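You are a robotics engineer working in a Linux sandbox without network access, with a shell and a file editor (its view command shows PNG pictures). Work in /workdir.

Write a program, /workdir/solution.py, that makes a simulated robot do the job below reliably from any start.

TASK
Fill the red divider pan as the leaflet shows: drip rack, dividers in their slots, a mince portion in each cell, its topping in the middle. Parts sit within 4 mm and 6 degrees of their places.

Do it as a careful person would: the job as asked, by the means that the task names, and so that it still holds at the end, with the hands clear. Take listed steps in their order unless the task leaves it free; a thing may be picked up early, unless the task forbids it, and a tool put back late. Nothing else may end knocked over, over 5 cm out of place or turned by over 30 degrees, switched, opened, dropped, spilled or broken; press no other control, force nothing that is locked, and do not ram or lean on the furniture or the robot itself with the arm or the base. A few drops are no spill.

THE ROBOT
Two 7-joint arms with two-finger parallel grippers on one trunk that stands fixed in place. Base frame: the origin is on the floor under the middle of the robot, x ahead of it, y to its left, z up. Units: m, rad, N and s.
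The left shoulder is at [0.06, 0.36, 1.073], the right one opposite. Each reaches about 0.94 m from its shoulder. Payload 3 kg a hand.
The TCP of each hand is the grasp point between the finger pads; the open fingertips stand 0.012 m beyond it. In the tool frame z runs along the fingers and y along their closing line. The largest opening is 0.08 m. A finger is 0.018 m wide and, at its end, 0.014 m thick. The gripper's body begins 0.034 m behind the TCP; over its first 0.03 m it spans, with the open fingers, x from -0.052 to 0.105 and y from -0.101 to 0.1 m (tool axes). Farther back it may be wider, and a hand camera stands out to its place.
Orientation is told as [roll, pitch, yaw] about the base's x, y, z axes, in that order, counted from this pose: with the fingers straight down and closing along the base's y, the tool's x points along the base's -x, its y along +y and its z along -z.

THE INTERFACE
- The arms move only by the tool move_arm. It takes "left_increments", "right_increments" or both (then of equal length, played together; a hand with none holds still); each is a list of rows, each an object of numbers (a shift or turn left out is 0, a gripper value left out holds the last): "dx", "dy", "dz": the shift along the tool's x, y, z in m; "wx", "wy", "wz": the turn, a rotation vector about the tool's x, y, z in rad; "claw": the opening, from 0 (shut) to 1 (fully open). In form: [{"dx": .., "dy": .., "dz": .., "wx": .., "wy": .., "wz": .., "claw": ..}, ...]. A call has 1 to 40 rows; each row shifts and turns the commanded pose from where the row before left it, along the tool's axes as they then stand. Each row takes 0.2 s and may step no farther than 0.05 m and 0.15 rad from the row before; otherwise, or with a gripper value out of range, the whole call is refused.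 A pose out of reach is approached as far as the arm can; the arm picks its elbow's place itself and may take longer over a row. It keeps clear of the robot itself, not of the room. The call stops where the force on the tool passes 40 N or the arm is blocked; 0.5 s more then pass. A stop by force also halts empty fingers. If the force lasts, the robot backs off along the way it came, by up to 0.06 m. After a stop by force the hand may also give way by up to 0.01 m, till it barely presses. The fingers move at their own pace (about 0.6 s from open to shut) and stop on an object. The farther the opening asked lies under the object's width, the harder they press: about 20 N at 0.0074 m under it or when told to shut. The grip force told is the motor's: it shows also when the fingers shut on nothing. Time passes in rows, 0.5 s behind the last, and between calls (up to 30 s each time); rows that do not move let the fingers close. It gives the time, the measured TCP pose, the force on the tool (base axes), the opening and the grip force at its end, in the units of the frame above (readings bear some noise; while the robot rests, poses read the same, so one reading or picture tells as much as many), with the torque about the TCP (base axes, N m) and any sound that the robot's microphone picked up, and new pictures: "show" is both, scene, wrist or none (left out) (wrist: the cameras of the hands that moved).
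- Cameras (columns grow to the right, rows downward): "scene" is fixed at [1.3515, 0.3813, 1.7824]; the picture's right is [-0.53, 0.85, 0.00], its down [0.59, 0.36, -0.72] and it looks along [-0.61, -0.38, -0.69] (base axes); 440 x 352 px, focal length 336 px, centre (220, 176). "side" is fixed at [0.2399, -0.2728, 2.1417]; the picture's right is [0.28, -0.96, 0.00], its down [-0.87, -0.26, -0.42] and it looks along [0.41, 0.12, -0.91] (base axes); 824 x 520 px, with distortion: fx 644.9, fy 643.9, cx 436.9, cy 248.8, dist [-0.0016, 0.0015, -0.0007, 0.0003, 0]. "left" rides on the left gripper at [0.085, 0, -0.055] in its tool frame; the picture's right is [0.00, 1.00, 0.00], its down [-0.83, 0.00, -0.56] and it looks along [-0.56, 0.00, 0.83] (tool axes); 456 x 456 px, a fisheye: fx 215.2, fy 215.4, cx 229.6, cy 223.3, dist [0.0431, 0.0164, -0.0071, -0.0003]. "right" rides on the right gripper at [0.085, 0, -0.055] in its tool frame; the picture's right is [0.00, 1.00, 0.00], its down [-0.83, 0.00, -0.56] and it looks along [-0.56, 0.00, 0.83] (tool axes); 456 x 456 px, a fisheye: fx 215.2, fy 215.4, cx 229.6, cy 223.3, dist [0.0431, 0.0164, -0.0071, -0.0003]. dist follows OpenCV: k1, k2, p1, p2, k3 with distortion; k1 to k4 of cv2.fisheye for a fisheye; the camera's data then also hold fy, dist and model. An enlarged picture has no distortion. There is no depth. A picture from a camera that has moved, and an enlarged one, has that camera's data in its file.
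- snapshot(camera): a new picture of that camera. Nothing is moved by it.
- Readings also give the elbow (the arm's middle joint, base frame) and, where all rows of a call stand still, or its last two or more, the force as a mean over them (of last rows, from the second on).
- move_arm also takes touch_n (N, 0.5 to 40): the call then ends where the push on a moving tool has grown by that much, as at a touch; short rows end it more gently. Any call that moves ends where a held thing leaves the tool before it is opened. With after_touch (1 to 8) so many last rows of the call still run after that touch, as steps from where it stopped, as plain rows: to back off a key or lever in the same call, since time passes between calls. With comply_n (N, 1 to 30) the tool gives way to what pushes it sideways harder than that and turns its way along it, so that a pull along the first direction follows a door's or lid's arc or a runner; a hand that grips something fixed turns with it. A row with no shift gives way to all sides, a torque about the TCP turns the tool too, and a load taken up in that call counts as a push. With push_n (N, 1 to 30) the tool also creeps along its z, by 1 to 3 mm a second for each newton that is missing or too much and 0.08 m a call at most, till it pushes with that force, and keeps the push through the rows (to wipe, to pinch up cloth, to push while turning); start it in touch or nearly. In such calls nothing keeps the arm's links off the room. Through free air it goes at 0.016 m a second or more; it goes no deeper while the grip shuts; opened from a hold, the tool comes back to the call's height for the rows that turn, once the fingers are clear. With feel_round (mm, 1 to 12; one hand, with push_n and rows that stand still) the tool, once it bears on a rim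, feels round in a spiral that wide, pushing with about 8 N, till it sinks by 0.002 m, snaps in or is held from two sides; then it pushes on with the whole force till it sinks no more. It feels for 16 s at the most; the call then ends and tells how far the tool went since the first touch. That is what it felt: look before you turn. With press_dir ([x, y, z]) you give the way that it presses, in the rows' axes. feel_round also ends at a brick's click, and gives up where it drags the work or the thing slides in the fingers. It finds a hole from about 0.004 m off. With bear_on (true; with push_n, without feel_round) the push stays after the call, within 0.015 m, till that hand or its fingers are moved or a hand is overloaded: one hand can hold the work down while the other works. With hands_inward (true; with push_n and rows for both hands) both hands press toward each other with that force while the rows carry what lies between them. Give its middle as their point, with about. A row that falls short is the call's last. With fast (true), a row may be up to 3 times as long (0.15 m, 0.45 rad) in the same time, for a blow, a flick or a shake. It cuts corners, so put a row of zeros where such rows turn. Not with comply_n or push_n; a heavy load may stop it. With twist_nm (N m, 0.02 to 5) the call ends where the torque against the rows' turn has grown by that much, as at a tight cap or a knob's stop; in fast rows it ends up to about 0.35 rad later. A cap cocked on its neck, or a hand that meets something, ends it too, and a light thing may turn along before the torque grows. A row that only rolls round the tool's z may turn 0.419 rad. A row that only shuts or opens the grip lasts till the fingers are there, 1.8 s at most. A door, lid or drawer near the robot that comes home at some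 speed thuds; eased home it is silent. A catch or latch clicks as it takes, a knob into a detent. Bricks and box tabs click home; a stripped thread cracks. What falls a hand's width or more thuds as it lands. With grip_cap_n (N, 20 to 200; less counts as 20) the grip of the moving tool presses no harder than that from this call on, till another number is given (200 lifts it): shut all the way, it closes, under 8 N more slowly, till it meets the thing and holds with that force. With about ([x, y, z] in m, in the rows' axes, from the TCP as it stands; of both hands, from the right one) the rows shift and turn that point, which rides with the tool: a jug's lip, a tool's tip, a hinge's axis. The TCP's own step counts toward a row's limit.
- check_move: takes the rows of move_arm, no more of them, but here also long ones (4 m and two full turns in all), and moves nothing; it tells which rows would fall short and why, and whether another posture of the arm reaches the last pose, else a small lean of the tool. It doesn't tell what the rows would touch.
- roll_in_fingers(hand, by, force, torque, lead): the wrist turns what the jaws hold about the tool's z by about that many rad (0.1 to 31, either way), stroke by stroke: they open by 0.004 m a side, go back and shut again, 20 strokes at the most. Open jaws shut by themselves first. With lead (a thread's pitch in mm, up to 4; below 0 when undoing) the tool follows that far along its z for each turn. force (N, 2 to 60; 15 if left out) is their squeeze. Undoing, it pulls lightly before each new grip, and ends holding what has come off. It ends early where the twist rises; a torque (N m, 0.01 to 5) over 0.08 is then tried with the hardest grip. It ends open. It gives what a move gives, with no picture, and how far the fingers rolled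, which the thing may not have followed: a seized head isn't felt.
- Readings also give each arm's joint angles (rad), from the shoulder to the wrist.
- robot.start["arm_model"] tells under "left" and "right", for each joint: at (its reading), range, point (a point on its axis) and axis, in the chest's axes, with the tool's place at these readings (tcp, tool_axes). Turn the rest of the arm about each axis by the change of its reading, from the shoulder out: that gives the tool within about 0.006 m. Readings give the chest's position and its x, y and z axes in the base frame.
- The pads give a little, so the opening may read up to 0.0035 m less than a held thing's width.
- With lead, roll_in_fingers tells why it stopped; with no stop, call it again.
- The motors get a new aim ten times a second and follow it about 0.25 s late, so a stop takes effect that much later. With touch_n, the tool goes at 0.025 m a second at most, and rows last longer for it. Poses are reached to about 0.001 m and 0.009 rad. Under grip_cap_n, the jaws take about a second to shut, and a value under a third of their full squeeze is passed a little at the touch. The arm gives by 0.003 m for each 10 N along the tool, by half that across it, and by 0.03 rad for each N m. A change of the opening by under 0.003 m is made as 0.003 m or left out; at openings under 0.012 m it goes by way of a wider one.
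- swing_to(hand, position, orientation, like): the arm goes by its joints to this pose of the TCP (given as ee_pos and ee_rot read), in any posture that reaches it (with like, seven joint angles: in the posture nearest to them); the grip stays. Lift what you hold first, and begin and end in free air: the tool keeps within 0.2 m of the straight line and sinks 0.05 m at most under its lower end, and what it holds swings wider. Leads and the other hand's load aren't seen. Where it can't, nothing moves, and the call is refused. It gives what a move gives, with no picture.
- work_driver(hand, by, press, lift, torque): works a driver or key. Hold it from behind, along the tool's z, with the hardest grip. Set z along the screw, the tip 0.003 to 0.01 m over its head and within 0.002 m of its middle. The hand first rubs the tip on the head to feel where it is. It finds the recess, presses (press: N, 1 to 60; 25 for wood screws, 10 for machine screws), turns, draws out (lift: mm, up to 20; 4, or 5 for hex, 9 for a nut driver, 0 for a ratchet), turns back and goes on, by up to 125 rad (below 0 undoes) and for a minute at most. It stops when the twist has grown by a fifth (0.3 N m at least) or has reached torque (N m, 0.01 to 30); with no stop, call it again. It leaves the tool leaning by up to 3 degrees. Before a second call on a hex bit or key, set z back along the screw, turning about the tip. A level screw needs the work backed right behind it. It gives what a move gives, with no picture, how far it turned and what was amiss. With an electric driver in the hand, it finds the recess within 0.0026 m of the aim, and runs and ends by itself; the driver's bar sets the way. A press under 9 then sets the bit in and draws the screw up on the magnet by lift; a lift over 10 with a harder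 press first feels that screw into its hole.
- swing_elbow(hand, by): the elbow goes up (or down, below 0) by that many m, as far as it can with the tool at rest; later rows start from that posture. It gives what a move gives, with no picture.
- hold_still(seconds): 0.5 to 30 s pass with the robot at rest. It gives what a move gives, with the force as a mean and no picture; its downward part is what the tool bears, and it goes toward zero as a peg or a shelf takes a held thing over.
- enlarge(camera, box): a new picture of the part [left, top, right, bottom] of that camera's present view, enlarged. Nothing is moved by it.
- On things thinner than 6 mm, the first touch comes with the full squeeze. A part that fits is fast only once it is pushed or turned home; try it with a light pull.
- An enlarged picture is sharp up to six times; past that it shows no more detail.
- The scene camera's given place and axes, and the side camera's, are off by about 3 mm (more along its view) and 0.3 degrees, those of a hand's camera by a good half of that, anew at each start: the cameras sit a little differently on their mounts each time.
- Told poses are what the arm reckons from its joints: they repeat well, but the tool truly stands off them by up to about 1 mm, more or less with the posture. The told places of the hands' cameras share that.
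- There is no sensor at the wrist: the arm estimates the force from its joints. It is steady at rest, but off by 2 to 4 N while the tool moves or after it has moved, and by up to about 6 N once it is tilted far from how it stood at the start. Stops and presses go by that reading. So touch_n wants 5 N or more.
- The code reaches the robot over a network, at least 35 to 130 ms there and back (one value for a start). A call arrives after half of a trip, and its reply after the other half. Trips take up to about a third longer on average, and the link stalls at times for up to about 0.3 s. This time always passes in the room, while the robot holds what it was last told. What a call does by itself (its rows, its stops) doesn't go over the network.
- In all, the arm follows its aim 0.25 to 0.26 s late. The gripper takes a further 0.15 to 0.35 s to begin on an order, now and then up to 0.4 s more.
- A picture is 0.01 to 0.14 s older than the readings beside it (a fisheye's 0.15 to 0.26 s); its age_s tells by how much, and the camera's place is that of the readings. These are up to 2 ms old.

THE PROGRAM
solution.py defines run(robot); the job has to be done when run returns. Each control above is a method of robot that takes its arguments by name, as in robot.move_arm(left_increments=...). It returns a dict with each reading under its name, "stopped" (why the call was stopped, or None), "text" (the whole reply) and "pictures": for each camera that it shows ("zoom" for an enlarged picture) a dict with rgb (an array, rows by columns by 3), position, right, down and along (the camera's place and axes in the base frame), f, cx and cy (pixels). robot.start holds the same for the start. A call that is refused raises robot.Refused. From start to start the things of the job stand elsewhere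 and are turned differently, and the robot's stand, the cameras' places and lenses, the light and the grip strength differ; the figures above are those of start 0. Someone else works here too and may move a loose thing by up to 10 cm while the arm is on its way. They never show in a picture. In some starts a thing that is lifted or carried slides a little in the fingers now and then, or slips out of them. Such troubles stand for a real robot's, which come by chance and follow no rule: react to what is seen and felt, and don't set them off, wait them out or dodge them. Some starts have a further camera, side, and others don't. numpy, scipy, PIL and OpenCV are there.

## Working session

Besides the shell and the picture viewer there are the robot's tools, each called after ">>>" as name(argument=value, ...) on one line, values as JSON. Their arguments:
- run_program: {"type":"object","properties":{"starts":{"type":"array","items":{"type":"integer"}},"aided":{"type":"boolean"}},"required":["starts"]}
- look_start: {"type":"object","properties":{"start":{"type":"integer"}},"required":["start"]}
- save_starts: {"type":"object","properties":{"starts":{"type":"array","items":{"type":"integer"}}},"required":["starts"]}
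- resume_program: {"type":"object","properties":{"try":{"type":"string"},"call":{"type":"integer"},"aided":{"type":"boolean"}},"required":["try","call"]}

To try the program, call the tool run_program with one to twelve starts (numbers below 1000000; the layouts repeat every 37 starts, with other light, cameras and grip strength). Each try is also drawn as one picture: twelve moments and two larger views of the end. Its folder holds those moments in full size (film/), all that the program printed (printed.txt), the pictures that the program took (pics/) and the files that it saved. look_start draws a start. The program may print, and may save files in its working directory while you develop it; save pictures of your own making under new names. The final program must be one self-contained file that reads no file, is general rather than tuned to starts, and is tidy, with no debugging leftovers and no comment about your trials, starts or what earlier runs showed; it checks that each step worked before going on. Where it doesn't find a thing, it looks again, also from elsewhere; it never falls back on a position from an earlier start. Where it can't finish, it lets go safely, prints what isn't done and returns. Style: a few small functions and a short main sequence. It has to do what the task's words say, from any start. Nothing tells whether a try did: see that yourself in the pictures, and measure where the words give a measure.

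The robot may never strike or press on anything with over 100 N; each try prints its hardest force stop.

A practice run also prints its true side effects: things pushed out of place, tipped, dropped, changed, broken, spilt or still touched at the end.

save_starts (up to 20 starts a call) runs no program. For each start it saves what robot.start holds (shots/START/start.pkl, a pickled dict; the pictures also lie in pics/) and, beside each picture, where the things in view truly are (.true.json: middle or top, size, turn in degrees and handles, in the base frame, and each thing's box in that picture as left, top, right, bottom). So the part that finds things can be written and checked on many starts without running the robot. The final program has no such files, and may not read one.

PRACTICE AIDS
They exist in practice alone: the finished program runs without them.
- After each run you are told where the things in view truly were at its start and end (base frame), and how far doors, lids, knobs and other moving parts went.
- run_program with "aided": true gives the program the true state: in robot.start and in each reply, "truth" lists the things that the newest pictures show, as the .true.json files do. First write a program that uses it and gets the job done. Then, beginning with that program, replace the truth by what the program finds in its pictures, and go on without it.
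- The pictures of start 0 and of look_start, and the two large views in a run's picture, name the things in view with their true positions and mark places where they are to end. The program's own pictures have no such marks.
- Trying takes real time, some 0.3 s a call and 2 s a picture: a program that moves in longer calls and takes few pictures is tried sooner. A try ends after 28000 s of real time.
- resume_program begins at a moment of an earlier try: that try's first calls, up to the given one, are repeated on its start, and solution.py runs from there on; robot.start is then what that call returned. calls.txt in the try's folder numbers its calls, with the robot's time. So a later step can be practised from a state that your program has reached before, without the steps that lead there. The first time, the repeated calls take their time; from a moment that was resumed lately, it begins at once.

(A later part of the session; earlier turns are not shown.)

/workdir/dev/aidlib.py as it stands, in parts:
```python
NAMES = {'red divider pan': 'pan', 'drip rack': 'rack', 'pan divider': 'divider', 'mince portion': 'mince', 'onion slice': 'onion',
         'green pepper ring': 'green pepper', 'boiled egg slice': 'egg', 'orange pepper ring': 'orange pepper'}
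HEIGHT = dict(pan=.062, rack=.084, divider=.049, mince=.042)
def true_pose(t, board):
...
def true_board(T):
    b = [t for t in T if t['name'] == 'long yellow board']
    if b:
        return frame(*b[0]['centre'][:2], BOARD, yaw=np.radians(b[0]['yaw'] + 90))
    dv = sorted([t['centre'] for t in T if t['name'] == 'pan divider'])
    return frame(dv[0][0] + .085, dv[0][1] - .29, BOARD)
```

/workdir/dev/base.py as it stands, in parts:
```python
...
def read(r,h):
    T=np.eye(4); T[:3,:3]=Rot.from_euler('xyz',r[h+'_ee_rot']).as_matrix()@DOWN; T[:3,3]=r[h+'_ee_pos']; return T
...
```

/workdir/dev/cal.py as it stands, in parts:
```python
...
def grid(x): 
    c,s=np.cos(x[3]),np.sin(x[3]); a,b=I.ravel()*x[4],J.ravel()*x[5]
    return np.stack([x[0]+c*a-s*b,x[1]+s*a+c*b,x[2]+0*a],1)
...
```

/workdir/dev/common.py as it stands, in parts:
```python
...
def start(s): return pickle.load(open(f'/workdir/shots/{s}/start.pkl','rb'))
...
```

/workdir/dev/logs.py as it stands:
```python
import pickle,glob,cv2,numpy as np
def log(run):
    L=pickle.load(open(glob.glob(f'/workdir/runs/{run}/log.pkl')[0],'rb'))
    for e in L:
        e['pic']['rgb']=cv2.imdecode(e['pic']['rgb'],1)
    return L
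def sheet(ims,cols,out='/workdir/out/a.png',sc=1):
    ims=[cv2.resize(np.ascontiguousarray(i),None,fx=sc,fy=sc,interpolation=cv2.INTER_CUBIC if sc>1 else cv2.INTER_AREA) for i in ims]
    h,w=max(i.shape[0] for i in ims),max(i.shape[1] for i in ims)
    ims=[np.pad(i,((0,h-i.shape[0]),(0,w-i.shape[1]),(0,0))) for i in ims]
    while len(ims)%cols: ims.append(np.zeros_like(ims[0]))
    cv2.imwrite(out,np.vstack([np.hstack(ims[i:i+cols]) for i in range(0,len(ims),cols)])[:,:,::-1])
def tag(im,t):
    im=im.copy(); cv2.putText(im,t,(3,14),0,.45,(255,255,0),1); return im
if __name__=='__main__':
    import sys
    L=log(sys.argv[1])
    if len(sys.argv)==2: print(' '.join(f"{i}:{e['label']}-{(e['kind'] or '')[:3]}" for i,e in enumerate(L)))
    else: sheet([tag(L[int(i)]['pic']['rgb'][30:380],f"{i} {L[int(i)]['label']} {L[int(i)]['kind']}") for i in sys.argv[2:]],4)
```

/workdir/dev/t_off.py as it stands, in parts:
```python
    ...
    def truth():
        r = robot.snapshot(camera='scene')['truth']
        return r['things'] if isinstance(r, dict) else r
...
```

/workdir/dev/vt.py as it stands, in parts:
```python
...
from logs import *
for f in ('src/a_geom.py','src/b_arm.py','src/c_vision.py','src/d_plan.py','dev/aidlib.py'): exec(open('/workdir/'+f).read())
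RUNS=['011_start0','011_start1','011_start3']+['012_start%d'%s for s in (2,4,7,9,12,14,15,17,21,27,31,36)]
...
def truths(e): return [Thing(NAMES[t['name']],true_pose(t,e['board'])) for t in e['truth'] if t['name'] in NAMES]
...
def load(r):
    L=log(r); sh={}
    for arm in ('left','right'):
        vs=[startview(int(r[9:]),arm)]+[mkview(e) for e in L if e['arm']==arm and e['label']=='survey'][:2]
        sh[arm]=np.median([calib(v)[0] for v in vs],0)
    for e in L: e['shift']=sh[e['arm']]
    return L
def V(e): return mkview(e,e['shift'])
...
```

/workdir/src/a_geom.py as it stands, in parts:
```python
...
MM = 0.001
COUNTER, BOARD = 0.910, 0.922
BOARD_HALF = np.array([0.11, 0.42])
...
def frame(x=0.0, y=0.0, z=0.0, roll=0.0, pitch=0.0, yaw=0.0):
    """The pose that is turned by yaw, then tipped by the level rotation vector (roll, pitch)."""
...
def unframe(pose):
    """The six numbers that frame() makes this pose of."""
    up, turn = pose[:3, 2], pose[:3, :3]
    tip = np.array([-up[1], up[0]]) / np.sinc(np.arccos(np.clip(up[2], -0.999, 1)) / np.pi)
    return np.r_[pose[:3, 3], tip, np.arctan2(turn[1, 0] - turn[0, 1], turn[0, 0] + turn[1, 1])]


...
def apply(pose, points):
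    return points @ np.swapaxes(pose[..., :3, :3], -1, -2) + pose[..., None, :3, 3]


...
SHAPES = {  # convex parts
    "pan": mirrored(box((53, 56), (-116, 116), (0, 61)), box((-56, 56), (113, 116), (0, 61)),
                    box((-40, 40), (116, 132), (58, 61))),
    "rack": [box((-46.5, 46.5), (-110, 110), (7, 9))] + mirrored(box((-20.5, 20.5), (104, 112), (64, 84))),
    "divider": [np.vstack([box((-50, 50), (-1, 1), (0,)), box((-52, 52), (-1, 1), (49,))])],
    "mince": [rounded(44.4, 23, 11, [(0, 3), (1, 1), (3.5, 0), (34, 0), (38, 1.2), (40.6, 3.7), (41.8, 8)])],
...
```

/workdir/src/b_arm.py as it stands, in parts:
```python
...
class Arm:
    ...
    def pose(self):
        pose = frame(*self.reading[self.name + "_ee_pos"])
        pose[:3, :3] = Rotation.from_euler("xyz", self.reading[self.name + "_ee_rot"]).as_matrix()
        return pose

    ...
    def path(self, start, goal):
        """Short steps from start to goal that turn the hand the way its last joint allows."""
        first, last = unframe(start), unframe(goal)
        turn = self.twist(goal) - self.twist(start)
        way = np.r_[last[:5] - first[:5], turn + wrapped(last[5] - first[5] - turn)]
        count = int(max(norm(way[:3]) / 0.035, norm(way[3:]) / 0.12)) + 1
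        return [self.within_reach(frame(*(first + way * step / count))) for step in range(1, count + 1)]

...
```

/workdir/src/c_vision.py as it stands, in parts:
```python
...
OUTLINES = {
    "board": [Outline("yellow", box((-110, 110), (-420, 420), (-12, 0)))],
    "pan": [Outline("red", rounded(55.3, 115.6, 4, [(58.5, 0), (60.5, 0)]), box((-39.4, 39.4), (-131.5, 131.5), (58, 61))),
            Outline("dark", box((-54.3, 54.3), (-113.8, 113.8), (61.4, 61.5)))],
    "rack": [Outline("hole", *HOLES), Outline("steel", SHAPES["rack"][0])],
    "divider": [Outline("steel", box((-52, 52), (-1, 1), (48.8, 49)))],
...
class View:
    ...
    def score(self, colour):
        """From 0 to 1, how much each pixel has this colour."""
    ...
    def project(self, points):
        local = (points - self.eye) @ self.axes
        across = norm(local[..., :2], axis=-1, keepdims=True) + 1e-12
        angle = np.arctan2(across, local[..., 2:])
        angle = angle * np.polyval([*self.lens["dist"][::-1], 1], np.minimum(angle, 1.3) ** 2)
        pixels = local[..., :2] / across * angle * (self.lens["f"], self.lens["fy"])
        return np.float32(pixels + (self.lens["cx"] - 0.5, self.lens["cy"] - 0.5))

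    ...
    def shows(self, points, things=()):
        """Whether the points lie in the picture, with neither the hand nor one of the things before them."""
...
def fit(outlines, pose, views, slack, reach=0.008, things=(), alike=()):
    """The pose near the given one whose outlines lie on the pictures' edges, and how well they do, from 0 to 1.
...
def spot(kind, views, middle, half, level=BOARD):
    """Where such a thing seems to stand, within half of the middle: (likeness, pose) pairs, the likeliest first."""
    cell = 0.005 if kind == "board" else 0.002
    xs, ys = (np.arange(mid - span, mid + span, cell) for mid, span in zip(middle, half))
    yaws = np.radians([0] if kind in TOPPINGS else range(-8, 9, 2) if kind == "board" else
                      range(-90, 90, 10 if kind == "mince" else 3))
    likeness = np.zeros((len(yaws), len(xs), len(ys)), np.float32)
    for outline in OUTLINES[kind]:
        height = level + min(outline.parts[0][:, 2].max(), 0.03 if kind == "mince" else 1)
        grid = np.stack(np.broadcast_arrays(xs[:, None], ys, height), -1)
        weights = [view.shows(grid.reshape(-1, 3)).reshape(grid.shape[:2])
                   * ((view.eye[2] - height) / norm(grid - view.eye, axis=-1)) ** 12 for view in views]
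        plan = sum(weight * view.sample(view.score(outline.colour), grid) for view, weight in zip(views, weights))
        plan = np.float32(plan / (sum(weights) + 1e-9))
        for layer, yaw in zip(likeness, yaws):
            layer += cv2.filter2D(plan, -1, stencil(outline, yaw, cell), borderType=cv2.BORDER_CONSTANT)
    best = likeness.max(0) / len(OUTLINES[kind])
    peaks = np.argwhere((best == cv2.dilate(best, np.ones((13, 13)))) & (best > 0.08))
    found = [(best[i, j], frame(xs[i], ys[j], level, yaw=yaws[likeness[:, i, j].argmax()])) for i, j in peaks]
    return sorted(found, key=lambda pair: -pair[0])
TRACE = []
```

```bash
cd /workdir && python - <<'E'
s=open('src/c_vision.py').read()
a=s.index('        weights = [view.shows('); b=s.index('        plan = sum(weight')
s=s[:a]+'''        coarse = grid[::5, ::5]
        weights = [cv2.resize(view.shows(coarse.reshape(-1, 3)).reshape(coarse.shape[:2])
                              * ((view.eye[2] - height) / norm(coarse - view.eye, axis=-1)) ** 12, grid.shape[1::-1])
                   for view in views]
'''+s[b:]
open('src/c_vision.py','w').write(s)
E
cat > /tmp/t6.py <<'E'
exec(open('/workdir/dev/vt.py').read())
ims=[]
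for r,k in (('011_start0','egg'),('011_start3','egg'),('012_start15','egg'),('012_start7','egg'),('012_start21','onion'),('012_start9','orange pepper'),('012_start17','mince'),('012_start9','mince')):
    L=load(r); vs=[V(e) for e in L[:2]]; T=[t for e in L[:2] for t in truths(e) if t.kind==k]
    c=spot(k,vs,L[0]['board'][:2,3],(.24,.55))
    d=lambda P:min(norm(t.pose[:2,3]-P[:2,3]) for t in T)
    row=[]
    for sc,P in ([x for x in c if d(x[1])<.012][-1],[x for x in c if d(x[1])>.015][0]):
        v=min(vs,key=lambda v:norm(v.eye-P[:3,3])); u,w=v.project(P[:3,3]).astype(int); h=30 if k!='mince' else 50
        cr=lambda im:cv2.resize(cv2.getRectSubPix(im,(2*h,2*h),(float(u),float(w))),(200,200),interpolation=cv2.INTER_CUBIC)
        S=[v.score(o.colour) for o in OUTLINES[k]]; S=np.uint8(255*np.dstack([S[0],S[-1],S[0]]))
        Q,q=fit(OUTLINES[k],P,vs,(6,6,6,10,10,6),.004)
        row+=[tag(cr(v.lens['rgb']),f"{r[9:]} {sc:.2f} q{q:.2f} d{d(P)/MM:.0f}"),cr(S)]
    ims.append(np.hstack(row))
sheet(ims,2)
E
time python /tmp/t6.py
```

```text
real	0m20.413s
user	0m17.652s
sys	0m2.832s
```

View /workdir/out/a.png

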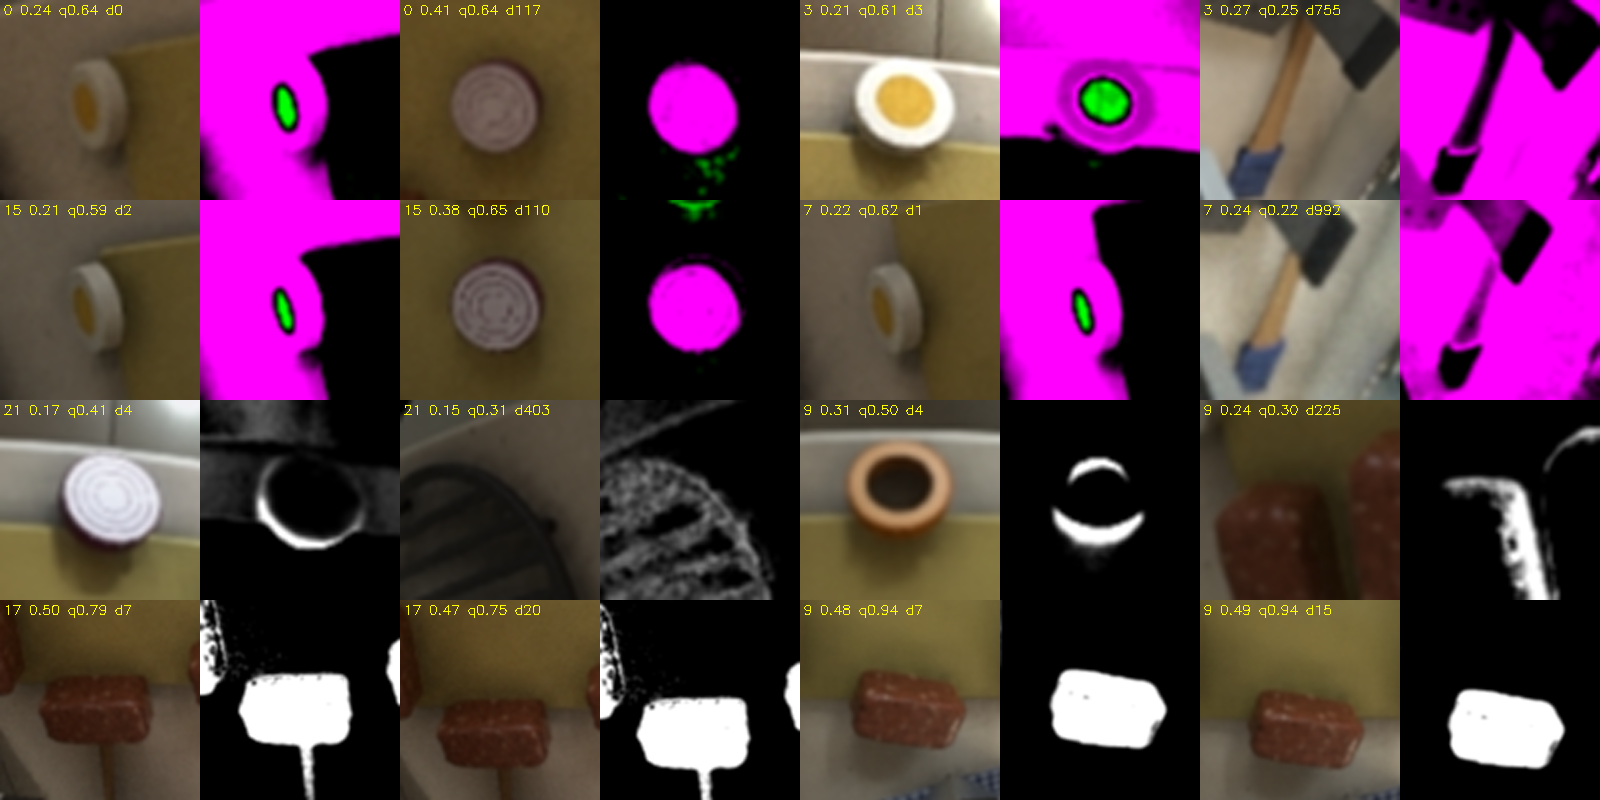

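```bash
cd /workdir && python - <<'E'
s=open('src/c_vision.py').read()
s=s.replace('TRACE = []\n','''

def rests(kind, pose, board):
    """How a thing at about this place can lie: on the board, on the counter, or leaning from one to the other."""
    x, y, *_, yaw = unframe(inv(board) @ pose)
    side = np.argmax(abs(np.array([x, y])) - BOARD_HALF)
    out = np.sign([x, y]) * np.eye(2)[side]
    over = out @ (x, y) - BOARD_HALF[side]
    extent = (apply(frame(yaw=yaw), SHAPES[kind][0])[:, :2] @ out).max()
    tilt = np.arcsin((BOARD - COUNTER) / (np.clip(over, 0, extent) + extent))
    leaning = frame(x, y, -np.clip(over, 0, extent) * np.tan(tilt), -out[1] * tilt, out[0] * tilt, yaw)
    ways = [(over < 0.008, frame(x, y, yaw=yaw)), (-0.008 < over < extent + 0.008, leaning),
            (over > extent - 0.008, frame(x, y, COUNTER - BOARD, yaw=yaw))]
    return [board @ way for possible, way in ways if possible]
TRACE = []
''')
open('src/c_vision.py','w').write(s)
E
cat > /tmp/t7.py <<'E'
exec(open('/workdir/dev/vt.py').read())
for s in range(37):
    T=common.truth(s); B=true_board(T)
    for t in T:
        if t['name'] in NAMES and NAMES[t['name']]!='divider':
            k=NAMES[t['name']]; P=true_pose(t,B); H=HEIGHT.get(k,.011)/2
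            if t['tilt']>0 or abs(t['centre'][2]-H-BOARD)>.0016:
                R=rests(k,P,B); o=[(round(np.degrees(norm(unframe(Q)[3:5]))-t['tilt']),round((apply(Q,np.array([[0,0,H]]))[0,2]-t['centre'][2])/MM)) for Q in R]
                b=min(o,key=lambda a:abs(a[0])+abs(a[1])); l=(inv(B)@[*t['centre'],1])[:2]
                print(s,k[:3],t['tilt'],((abs(l)-BOARD_HALF)/MM).round().astype(int),b,'!!' if abs(b[0])>4 or abs(b[1])>2 else '',end=' | ')
E
python /tmp/t7.py
```

```text
0 egg 27 [-22   8] (1, 0)  | 1 rac 3 [-32 -50] (-3, 4) !! | 1 egg 21 [ 14 -96] (1, 0)  | 2 gre 29 [   7 -342] (1, 0)  | 3 rac 3 [-30 -30] (-3, 4) !! | 3 min 20 [  21 -273] (-3, 1)  | 3 egg 22 [  13 -276] (1, -1)  | 3 min 20 [-19  22] (-4, 1)  | 4 ora 21 [  15 -161] (1, 0)  | 5 oni 24 [ 11 -87] (1, 0)  | 7 rac 2 [-13 -72] (-2, 3) !! | 7 oni 28 [   7 -117] (2, 0)  | 7 egg 33 [-45   5] (1, 0)  | 8 gre 33 [   5 -399] (1, 0)  | 8 ora 24 [  12 -366] (0, 0)  | 9 egg 24 [-68  12] (0, 0)  | 9 ora 26 [  10 -216] (0, 0)  | 10 egg 21 [ 15 -87] (1, 0)  | 11 gre 26 [   9 -372] (1, -1)  | 11 ora 21 [  15 -188] (1, 0)  | 12 rac 2 [-32 -68] (-2, 3) !! | 12 egg 32 [  5 -36] (1, 0)  | 14 rac 2 [-39 -60] (-2, 3) !! | 15 egg 36 [-25   4] (0, 0)  | 15 ora 22 [  14 -110] (0, 0)  | 16 oni 21 [  14 -109] (1, 0)  | 17 gre 35 [   4 -290] (1, 0)  | 17 min 4 [  11 -115] (17, -4) !! | 18 egg 21 [-74  15] (1, 0)  | 18 ora 32 [   6 -344] (0, 0)  | 19 egg 24 [13  2] (-1, -1)  | 20 gre 24 [  11 -317] (1, 0)  | 20 egg 27 [   8 -152] (1, 0)  | 20 ora 22 [ 13 -43] (1, -1)  | 21 oni 24 [  11 -288] (1, 0)  | 21 egg 23 [-15  12] (1, 0)  | 22 oni 23 [ 15 -88] (-1, -1)  | 22 gre 33 [   7 -189] (-3, -1)  | 22 egg 35 [-48   3] (3, 0)  | 24 egg 25 [  10 -102] (1, 0)  | 25 min 19 [  21 -306] (-1, 0)  | 25 egg 21 [-15  15] (1, 0)  | 25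 ora 34 [   5 -169] (0, 0)  | 26 min 17 [-101   11] (-2, 0)  | 27 min 1 [   2 -132] (-1, 0)  | 27 gre 22 [ 13 -56] (1, 0)  | 27 min 14 [-106   14] (-1, 0)  | 27 ora 22 [  14 -258] (0, 0)  | 28 rac 4 [-71  -8] (-4, 5) !! | 28 egg 23 [  13 -131] (0, -1)  | 29 oni 23 [  12 -177] (1, 0)  | 29 gre 26 [   9 -115] (1, 0)  | 29 egg 23 [ 12 -43] (1, 0)  | 30 egg 20 [  16 -192] (1, 0)  | 31 oni 21 [  14 -156] (1, 0)  | 31 min 16 [  10 -228] (-1, 0)  | 31 min 14 [-105   15] (-2, 0)  | 32 min 14 [  15 -171] (-1, 0)  | 32 ora 21 [  15 -182] (0, 0)  | 33 oni 21 [  15 -151] (1, 0)  | 33 gre 25 [  10 -258] (1, 0)  | 33 egg 23 [-4 12] (1, 0)  | 33 ora 27 [   9 -360] (0, 0)  | 34 rac 4 [-63 -28] (-4, 4) !! | 35 gre 36 [   4 -374] (0, 0)  | 36 min 18 [  19 -238] (-2, 0)  | 
```

```bash
cd /workdir && cat dev/t_grip.py; cut -c1-200 runs/013_start12/printed.txt | head -60; ls runs/013_start12; grep -h closed runs/012_*/notes.txt | awk '$2>0.03{printf "%s/%s ", $2*1000,$3}'
```

```text
def run(robot):
    arm = Arm(robot, 'right', -1)
    T = robot.start['truth']; T = T['things'] if isinstance(T, dict) else T
    board = true_board(T); out = open('notes.txt', 'w')
    th = [Thing(NAMES[t['name']], true_pose(t, board)) for t in T if t['name'] in NAMES]
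    for kind in ('mince', 'onion', 'orange pepper'):
        c = [(ways_to_take([arm], kind, t.pose, Relief(board, [u for u in th if u is not t]), False), t) for t in th if t.kind == kind]
        (cost, poses, gaps), t = min(c, key=lambda c: c[0][0].min()); G = poses[0, cost.argmin()]; w = GRIPS[kind][0]
        arm.move(raised(arm.pose, .03), raised(G, .12), G, gap=w + .014)
        for mode in ('direct', 'staged', 'ramp', 'd1.5', 'd4', 'cap', 'capshut'):
            o = []
            for k in range(6 if mode != 'capshut' else 2):
                arm.fingers(w + .012)
                if mode == 'staged': arm.fingers(w + .002)
                if mode == 'ramp': arm.send([{'claw': (w - .0025 + .0031 * j) / .08} for j in (3, 3, 2, 2, 1, 1, 0, 0)])
                elif mode == 'cap': arm.send([{'claw': (w - .0025) / .08}], grip_cap_n=20)
                elif mode == 'capshut': arm.send([{'claw': 0}], grip_cap_n=20)
                else: arm.fingers(w - {'d1.5': .0015, 'd4': .004}.get(mode, .0025))
                a = f'{arm.gap*1e3:.1f}/{arm.squeeze}'; q = arm.squeeze
                arm.send([{}] * 3); o.append(a + (f'>{arm.gap*1e3:.1f}/{arm.squeeze}' if abs(arm.squeeze - q) > 1.5 else ''))
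            print(kind[:3], mode, *o, file=out, flush=True)
        arm.send([{'claw': (w + .012) / .08}], grip_cap_n=200); arm.move(raised(G, .1))
calls.txt
film
film.png
notes.txt
pics
printed.txt
solution.py
45.6/6.1 45.6/5.1 46.7/11.5 45.9/5.1 45.6/6.7 50.2/36.3 37.3/34.5 37.8/0.1 37.8/0.0 37.8/0.1 38.6/4.1 37.8/0.1 37.8/0.2 37.8/0.1 37.8/0.0 36.7/6.9 45.5/5.2 45.5/6.6 45.5/5.0 45.5/5.8 46.5/8.5 38.6/3.1 38/1.3 38.9/6.7 39.3/5.9 37.6/2.6 45.6/6.3 45.7/6.5 45.7/5.4 45.6/5.8 45.7/4.8 43.2/31.0 38.4/4.8 38.2/4.9 37.8/18.3 36.6/6.0 35.2/27.1 39/9.6 38.4/4.5 45.9/4.5 45.9/4.7 45.6/5.1 47.3/8.3 47.7/9.0 47.3/9.0 39/2.9 38.3/9.5 37.4/8.5 37.2/0.1 39.2/5.2 38.7/5.2 45.6/6.6 45.8/4.6 44.2/0.7 45.6/5.9 47.9/14.9 55.4/38.1 38.6/3.8 38.2/1.9 38.9/9.4 37.1/6.7 45.7/4.5 45.7/4.4 46.1/3.5 45.7/4.7 45.7/5.0 47.3/7.4 45.7/5.1 45.7/4.9 45.7/4.7 38.9/2.1 39.1/3.3 39.4/4.4 38.9/4.7 45.5/6.3 45.5/7.1 45.5/6.5 45.8/5.5 45.8/8.9 38.2/5.7 38.2/5.7 35.9/23.7 38.9/5.0 39.1/8.1 38.4/3.7 45.5/5.8 45.5/5.3 46.4/12.0 45.5/6.9 44.9/1.1 38.3/6.6 38.6/4.0 38.9/9.8 36.8/6.4 45.7/5.1 45.7/6.1 45.4/7.0 46.4/9.4 43.9/0.1 36/27.1 36.7/5.7 38.9/8.1 36.7/5.7 45.6/5.1 45.4/6.7 45.8/5.3 43.5/31.4 38.4/4.9 38/1.9 39.3/7.4 37.8/2.6 38/12.3 38.4/7.5 45.9/4.4 45.9/4.5 45.7/5.4 46.3/3.7 38.9/4.0 37.8/8.4 36.4/19.3 39.1/6.7 39.4/4.7 38/1.1 45.6/5.5 45.6/6.0 43.4/31.4 45.3/7.4 45.3/8.3 45.6/5.5 38.1/6.8 38.4/6.4 38.9/9.8 39/9.6 35.8/28.9 38.2/8.1 36.8/6.2 38.4/6.4 
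```

```bash
cd /workdir && cat runs/013_start12/notes.txt; tail -5 runs/013_start12/calls.txt; python - <<'E'
import sys; sys.path.insert(0,'dev')
import common
st=common.start(3); print({k:(v if k not in('pictures','arm_model','text') else '...') for k,v in st.items()})
E
grep -h "lost\|take failed\|STOP" runs/012_*/notes.txt | cut -c1-170 | sort | uniq -c | sort -rn | awk 'NR%3==1' | head -20
```

```text
min direct 45.6/6.4 45.6/5.3 45.9/4.9 42.9/34.5>45.1/4.5 45.1/4.0 42.4/32.0
min staged 45.1/3.3 45.1/3.7 45.1/3.2 45.1/4.4 42.4/32.3 45.1/3.5
min ramp 45.1/3.9 45.1/3.9 45.1/3.5 44.3/6.9 45.1/3.3 45.1/3.7
min d1.5 45.6/1.6 45.9/1.5 44.6/7.0 45.9/1.1 45.9/1.1 45.6/1.8
min d4 44.3/7.5 44.8/5.5 44.3/6.7 43.5/14.5>44.6/6.3 44.3/7.8 44.0/9.8>44.6/6.4
min cap 46.7/0.0>44.8/5.5 44.8/4.7 47.0/0.2>44.8/4.6 44.3/8.3 45.1/3.3 44.3/7.2
min capshut 43.2/18.8 43.2/18.2
oni direct 38.3/5.8 38.6/4.8 38.6/4.9 38.6/4.0 38.6/4.6 38.6/4.3
oni staged 38.6/4.3 38.6/4.3 38.6/3.4 38.6/4.4 38.6/4.3 38.6/4.5
oni ramp 38.6/4.4 38.6/3.8 38.6/4.5 38.6/4.0 38.6/4.4 38.6/4.1
oni d1.5 34.6/25.0>38.1/0.0 38.1/0.1 38.1/0.1 38.1/0.0 38.1/0.0 38.1/0.1
oni d4 37.0/3.6 37.0/4.3 37.0/3.7 37.0/4.5 37.0/3.8 37.0/4.0
oni cap 37.3/2.0 37.5/1.7 37.3/3.1 37.5/1.5 37.3/2.6 37.5/0.9
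oni capshut 34.8/19.6 35.1/17.2
ora direct 36.7/6.9 37.8/0.0 37.8/0.1 37.8/0.1 37.8/0.1 37.8/0.0
ora staged 37.8/0.1 37.8/0.0 37.8/0.2 37.8/0.1 37.8/0.1 37.8/0.0
ora ramp 37.8/0.1 37.5/0.9 37.5/0.4 37.8/0.2 37.8/0.0 37.8/0.1
ora d1.5 38.6/0.1 38.6/0.1 38.6/0.0 38.6/0.1 38.6/0.0 38.6/0.1
ora d4 36.7/4.4 36.7/4.1 36.7/4.2 36.7/3.9 36.7/3.8 36.7/4.3
ora cap 37.3/2.0 37.8/0.1 40.0/0.0>37.3/2.0 37.5/1.0 37.5/0.8 37.5/0.8
ora capshut 35.1/18.2 35.1/17.6
365 474.2 s move_arm
366 477.1 s move_arm
367 478.3 s move_arm
368 479.4 s move_arm
369 480.6 s move_arm
{'stopped': None, 'text': '...', 'time_s': 0.0, 'left_ee_pos': [0.5423, 0.1552, 1.2096], 'left_ee_rot': [0.0, -0.002, 0.0], 'left_wrist_force': [0.0, 0.0, 0.0], 'left_torque': [0.0, 0.0, 0.0], 'left_finger_gap': 0.08, 'left_grasp_force': 0.1, 'left_joint angles': [0.283, -0.124, 0.112, 1.855, 0.012, 1.408, 0.391], 'left_elbow': [0.0979, 0.3392, 1.397], 'right_ee_pos': [0.5466, -0.2768, 1.2598], 'right_ee_rot': [0.0, 0.0, 0.0], 'right_wrist_force': [0.0, 0.0, 0.0], 'right_torque': [0.0, 0.0, 0.0], 'right_finger_gap': 0.08, 'right_grasp_force': 0.0, 'right_joint angles': [0.084, -0.199, 0.075, 1.806, 0.016, 1.532, 0.157], 'right_elbow': [0.078, -0.352, 1.399], 'chest position': [-0.0, -0.0, 1.073], 'chest axes': [[1.0, -0.0002, 0.0], [0.0002, 1.0, 0.0], [0.0, 0.0, 1.0]], 'pictures': '...', 'arm_model': '...'}
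      4 take failed None 0.0378 0.1
      1 take failed stopped in row 3 (right hand): the held thing left the tool; the commanded pose is now the measured one 0.044 0.1
      1 take failed stopped in row 3 (left hand): the held thing left the tool; the commanded pose is now the measured one 0.0374 4.6
      1 take failed stopped in row 2 (left hand): the held thing left the tool; the commanded pose is now the measured one 0.0441 0.1
      1 take failed stopped in row 2 (left hand): the held thing left the tool; the commanded pose is now the measured one 0.0361 25.0
      1 take failed stopped in row 1 (left hand): the held thing left the tool; the commanded pose is now the measured one 0.0347 25.6
      1 take failed None 0.0439 0.1
      1 lost None 0.0472 8.0
      1 lost None 0.0461 8.5
      1 lost None 0.0456 7.6
      1 lost None 0.0447 0.1
      1 lost None 0.0441 0.0
      1 STOP 0.097 stopped in row 11 (left hand): the held thing left the tool; the commanded pose is now the measured one [0.8545 0.1935 1.0609]
      1 STOP 0.07 stopped in row 1 (right hand): the force on the tool changed by as much as was asked; the commanded pose now l [0.8089 0.0257 1.0537]
      1 STOP 0.07 stopped in row 1 (right hand): the force on the tool changed by as much as was asked; the commanded pose now l [0.691  0.003  1.0519]
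      1 STOP 0.07 stopped in row 1 (right hand): the force on the tool changed by as much as was asked; the commanded pose now l [0.639  0.0027 1.054 ]
      1 STOP 0.07 stopped in row 1 (left hand): the force on the tool changed by as much as was asked; the commanded pose now li [0.7883 0.1085 1.0371]
```

```bash
cd /workdir && for f in runs/01[12]_*/notes.txt; do echo "== $f" | cut -c 9-22; grep -B3 -A2 "^lost\|left the tool\|SLID mince.*-[2-9]\.[0-9]\] [01] " $f | grep -v "^grip\|^--" | cut -c1-100 | sed 's/the commanded.*//; s/stopped in//' | head -8; done | cut -c1-90 | paste - - | head -60
```

```text
011_start0/not	closed 0.0465 7.1
SLID mince [-1.3 -2.2 -1.1] 19	SLID mince [ 0.3  0.3 -0.2] 19
lost None 0.0465 7.2	MOVED mince [ 0. 54.  4.]
PUT mince -1.5 [ 0.  54.5  4. ] [-0.  0.  0.] t 214.7	011_start1/not
011_start3/not	closed 0.0079 29.8
lost None 0.0 21.9	MOVED rack [ 48. 344.  -6.]
PUT rack 0 [ 47.5 343.6  -6. ] [ -2.   1. -18.] t 38.1	012_start12/no
closed 0.0456 5.1	STOP 0.097  row 10 (right hand): the held thing left the tool; 
lost None 0.0446 0.0	NOW mince [  66. -131.   40.] [-0. 21. 15.]
closed 0.0456 6.7	STOP 0.07  row 1 (right hand): the force on the tool changed by as much as was asked; the 
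lost None 0.0456 7.6	NOW mince [  7. -49.  67.] [-0. 57.  0.]
012_start14/no	closed 0.0465 8.5
SLID mince [ 4.3 -0.2  0.1] 0 0.0465	STOP 0.07  row 1 (right hand): the force on the tool changed by as much as was asked; the 
lost None 0.0465 8.0	NOW mince [ 30. -24.  68.] [-0. 61. -2.]
no route mince inf	012_start15/no
closed 0.0456 6.3	SLID mince [ 0.3  0.5 -4.4] 1 0.0454
down mince short 0.2 drop 0 	closed 0.0457 6.5
STOP 0.097  row 11 (left hand): the held thing left the tool; 	lost None 0.0441 0.0
NOW mince [ 69. -18.  58.] [ -0.  45. -85.]	closed 0.0382 4.9
012_start17/no	closed 0.0477 9.0
take failed  row 3 (right hand): the held thing left the tool; 	NOW mince [ 133. -295.   -2.] [-0. 14. 64.]
closed 0.0473 9.0	SLID mince [ 4.4 -2.5  1. ] 17 0.0472
STOP 0.07  row 1 (right hand): the force on the tool changed by as much as was asked; the 	lost None 0.0472 8.0
NOW mince [  8. -49.  66.] [-0. 56.  0.]	012_start2/not
closed 0.0442 0.7	take failed  row 1 (right hand): the held thing left the tool; 
closed 0.0479 14.9	SLID mince [-3.8 -0.8 -0. ] 1 0.0476
STOP 0.07  row 1 (right hand): the force on the tool changed by as much as was asked; the 	lost None 0.0472 12.3
NOW mince [  4. -50.  65.] [-0. 56.  0.]	012_start21/no
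closed 0.0457 4.5	take failed  row 2 (left hand): the held thing left the tool; 
NOW mince [-24. 103.  -0.] [-0.  0. -1.]	closed 0.0457 5.0
STOP 0.07  row 1 (left hand): the held thing left the tool; 	lost None 0.0441 0.1
NOW mince [ 28. -12.  13.] [ -0.   0. -85.]	closed 0.0457 5.1
012_start27/no	closed 0.0458 5.5
SLID mince [ 0.3 -0.2  0.6] 5 0.0458	STOP 0.07  row 1 (right hand): the force on the tool changed by as much as was asked; the 
lost None 0.0455 7.3	NOW mince [  5. -49.  65.] [-0. 56.  0.]
closed 0.0458 8.9	take failed  row 3 (left hand): the held thing left the tool; 
NOW mince [ 31. -58.  13.] [-0.  0. -6.]	012_start31/no
closed 0.0455 6.9	STOP 0.07  row 1 (left hand): the force on the tool changed by as much as was asked; the c
lost None 0.0455 7.1	NOW mince [61. -9. 67.] [-0. 59. 60.]
closed 0.0449 1.1	MOVED pan [-7.  5.  0.]
SLID mince [-19.9  -8.4 -61. ] 50 0.0447	lost None 0.0447 0.1
012_start36/no	closed 0.0464 9.4
SLID mince [ 3.9 -0.1 -2. ] 5 0.0461	STOP 0.07  row 1 (right hand): the force on the tool changed by as much as was asked; the 
lost None 0.0461 8.5	NOW mince [  9. -49.  65.] [-0. 55.  0.]
012_start4/not	closed 0.0378 2.6
take failed  row 3 (left hand): the held thing left the tool; 	NOW orange pepper [-130. -261.  -12.] [-0.  0.  0.]
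closed 0.038 12.3	take failed  row 2 (right hand): the held thing left the tool; 
012_start7/not	closed 0.0459 4.5
STOP 0.097  row 10 (right hand): the held thing left the tool; 	lost None 0.0439 0.0
NOW mince [  58. -155.   -0.] [-0.  0. -4.]	NOW mince [ -85. -246.   42.] [-0. -0.  0.]
closed 0.0378 8.4	take failed  row 1 (left hand): the held thing left the tool; 
NOW mince [ -80. -249.   42.] [-0. -0.  0.]	012_start9/not
closed 0.0456 6.0	SLID mince [ 0.   1.2 -2.8] 0 0.0456
down mince short -0.0 drop 0 	closed 0.0453 8.3
take failed  row 3 (right hand): the held thing left the tool; 	closed 0.0456 5.5
STOP 0.07  row 1 (right hand): the force on the tool changed by as much as was asked; the 	lost None 0.0458 6.3
```

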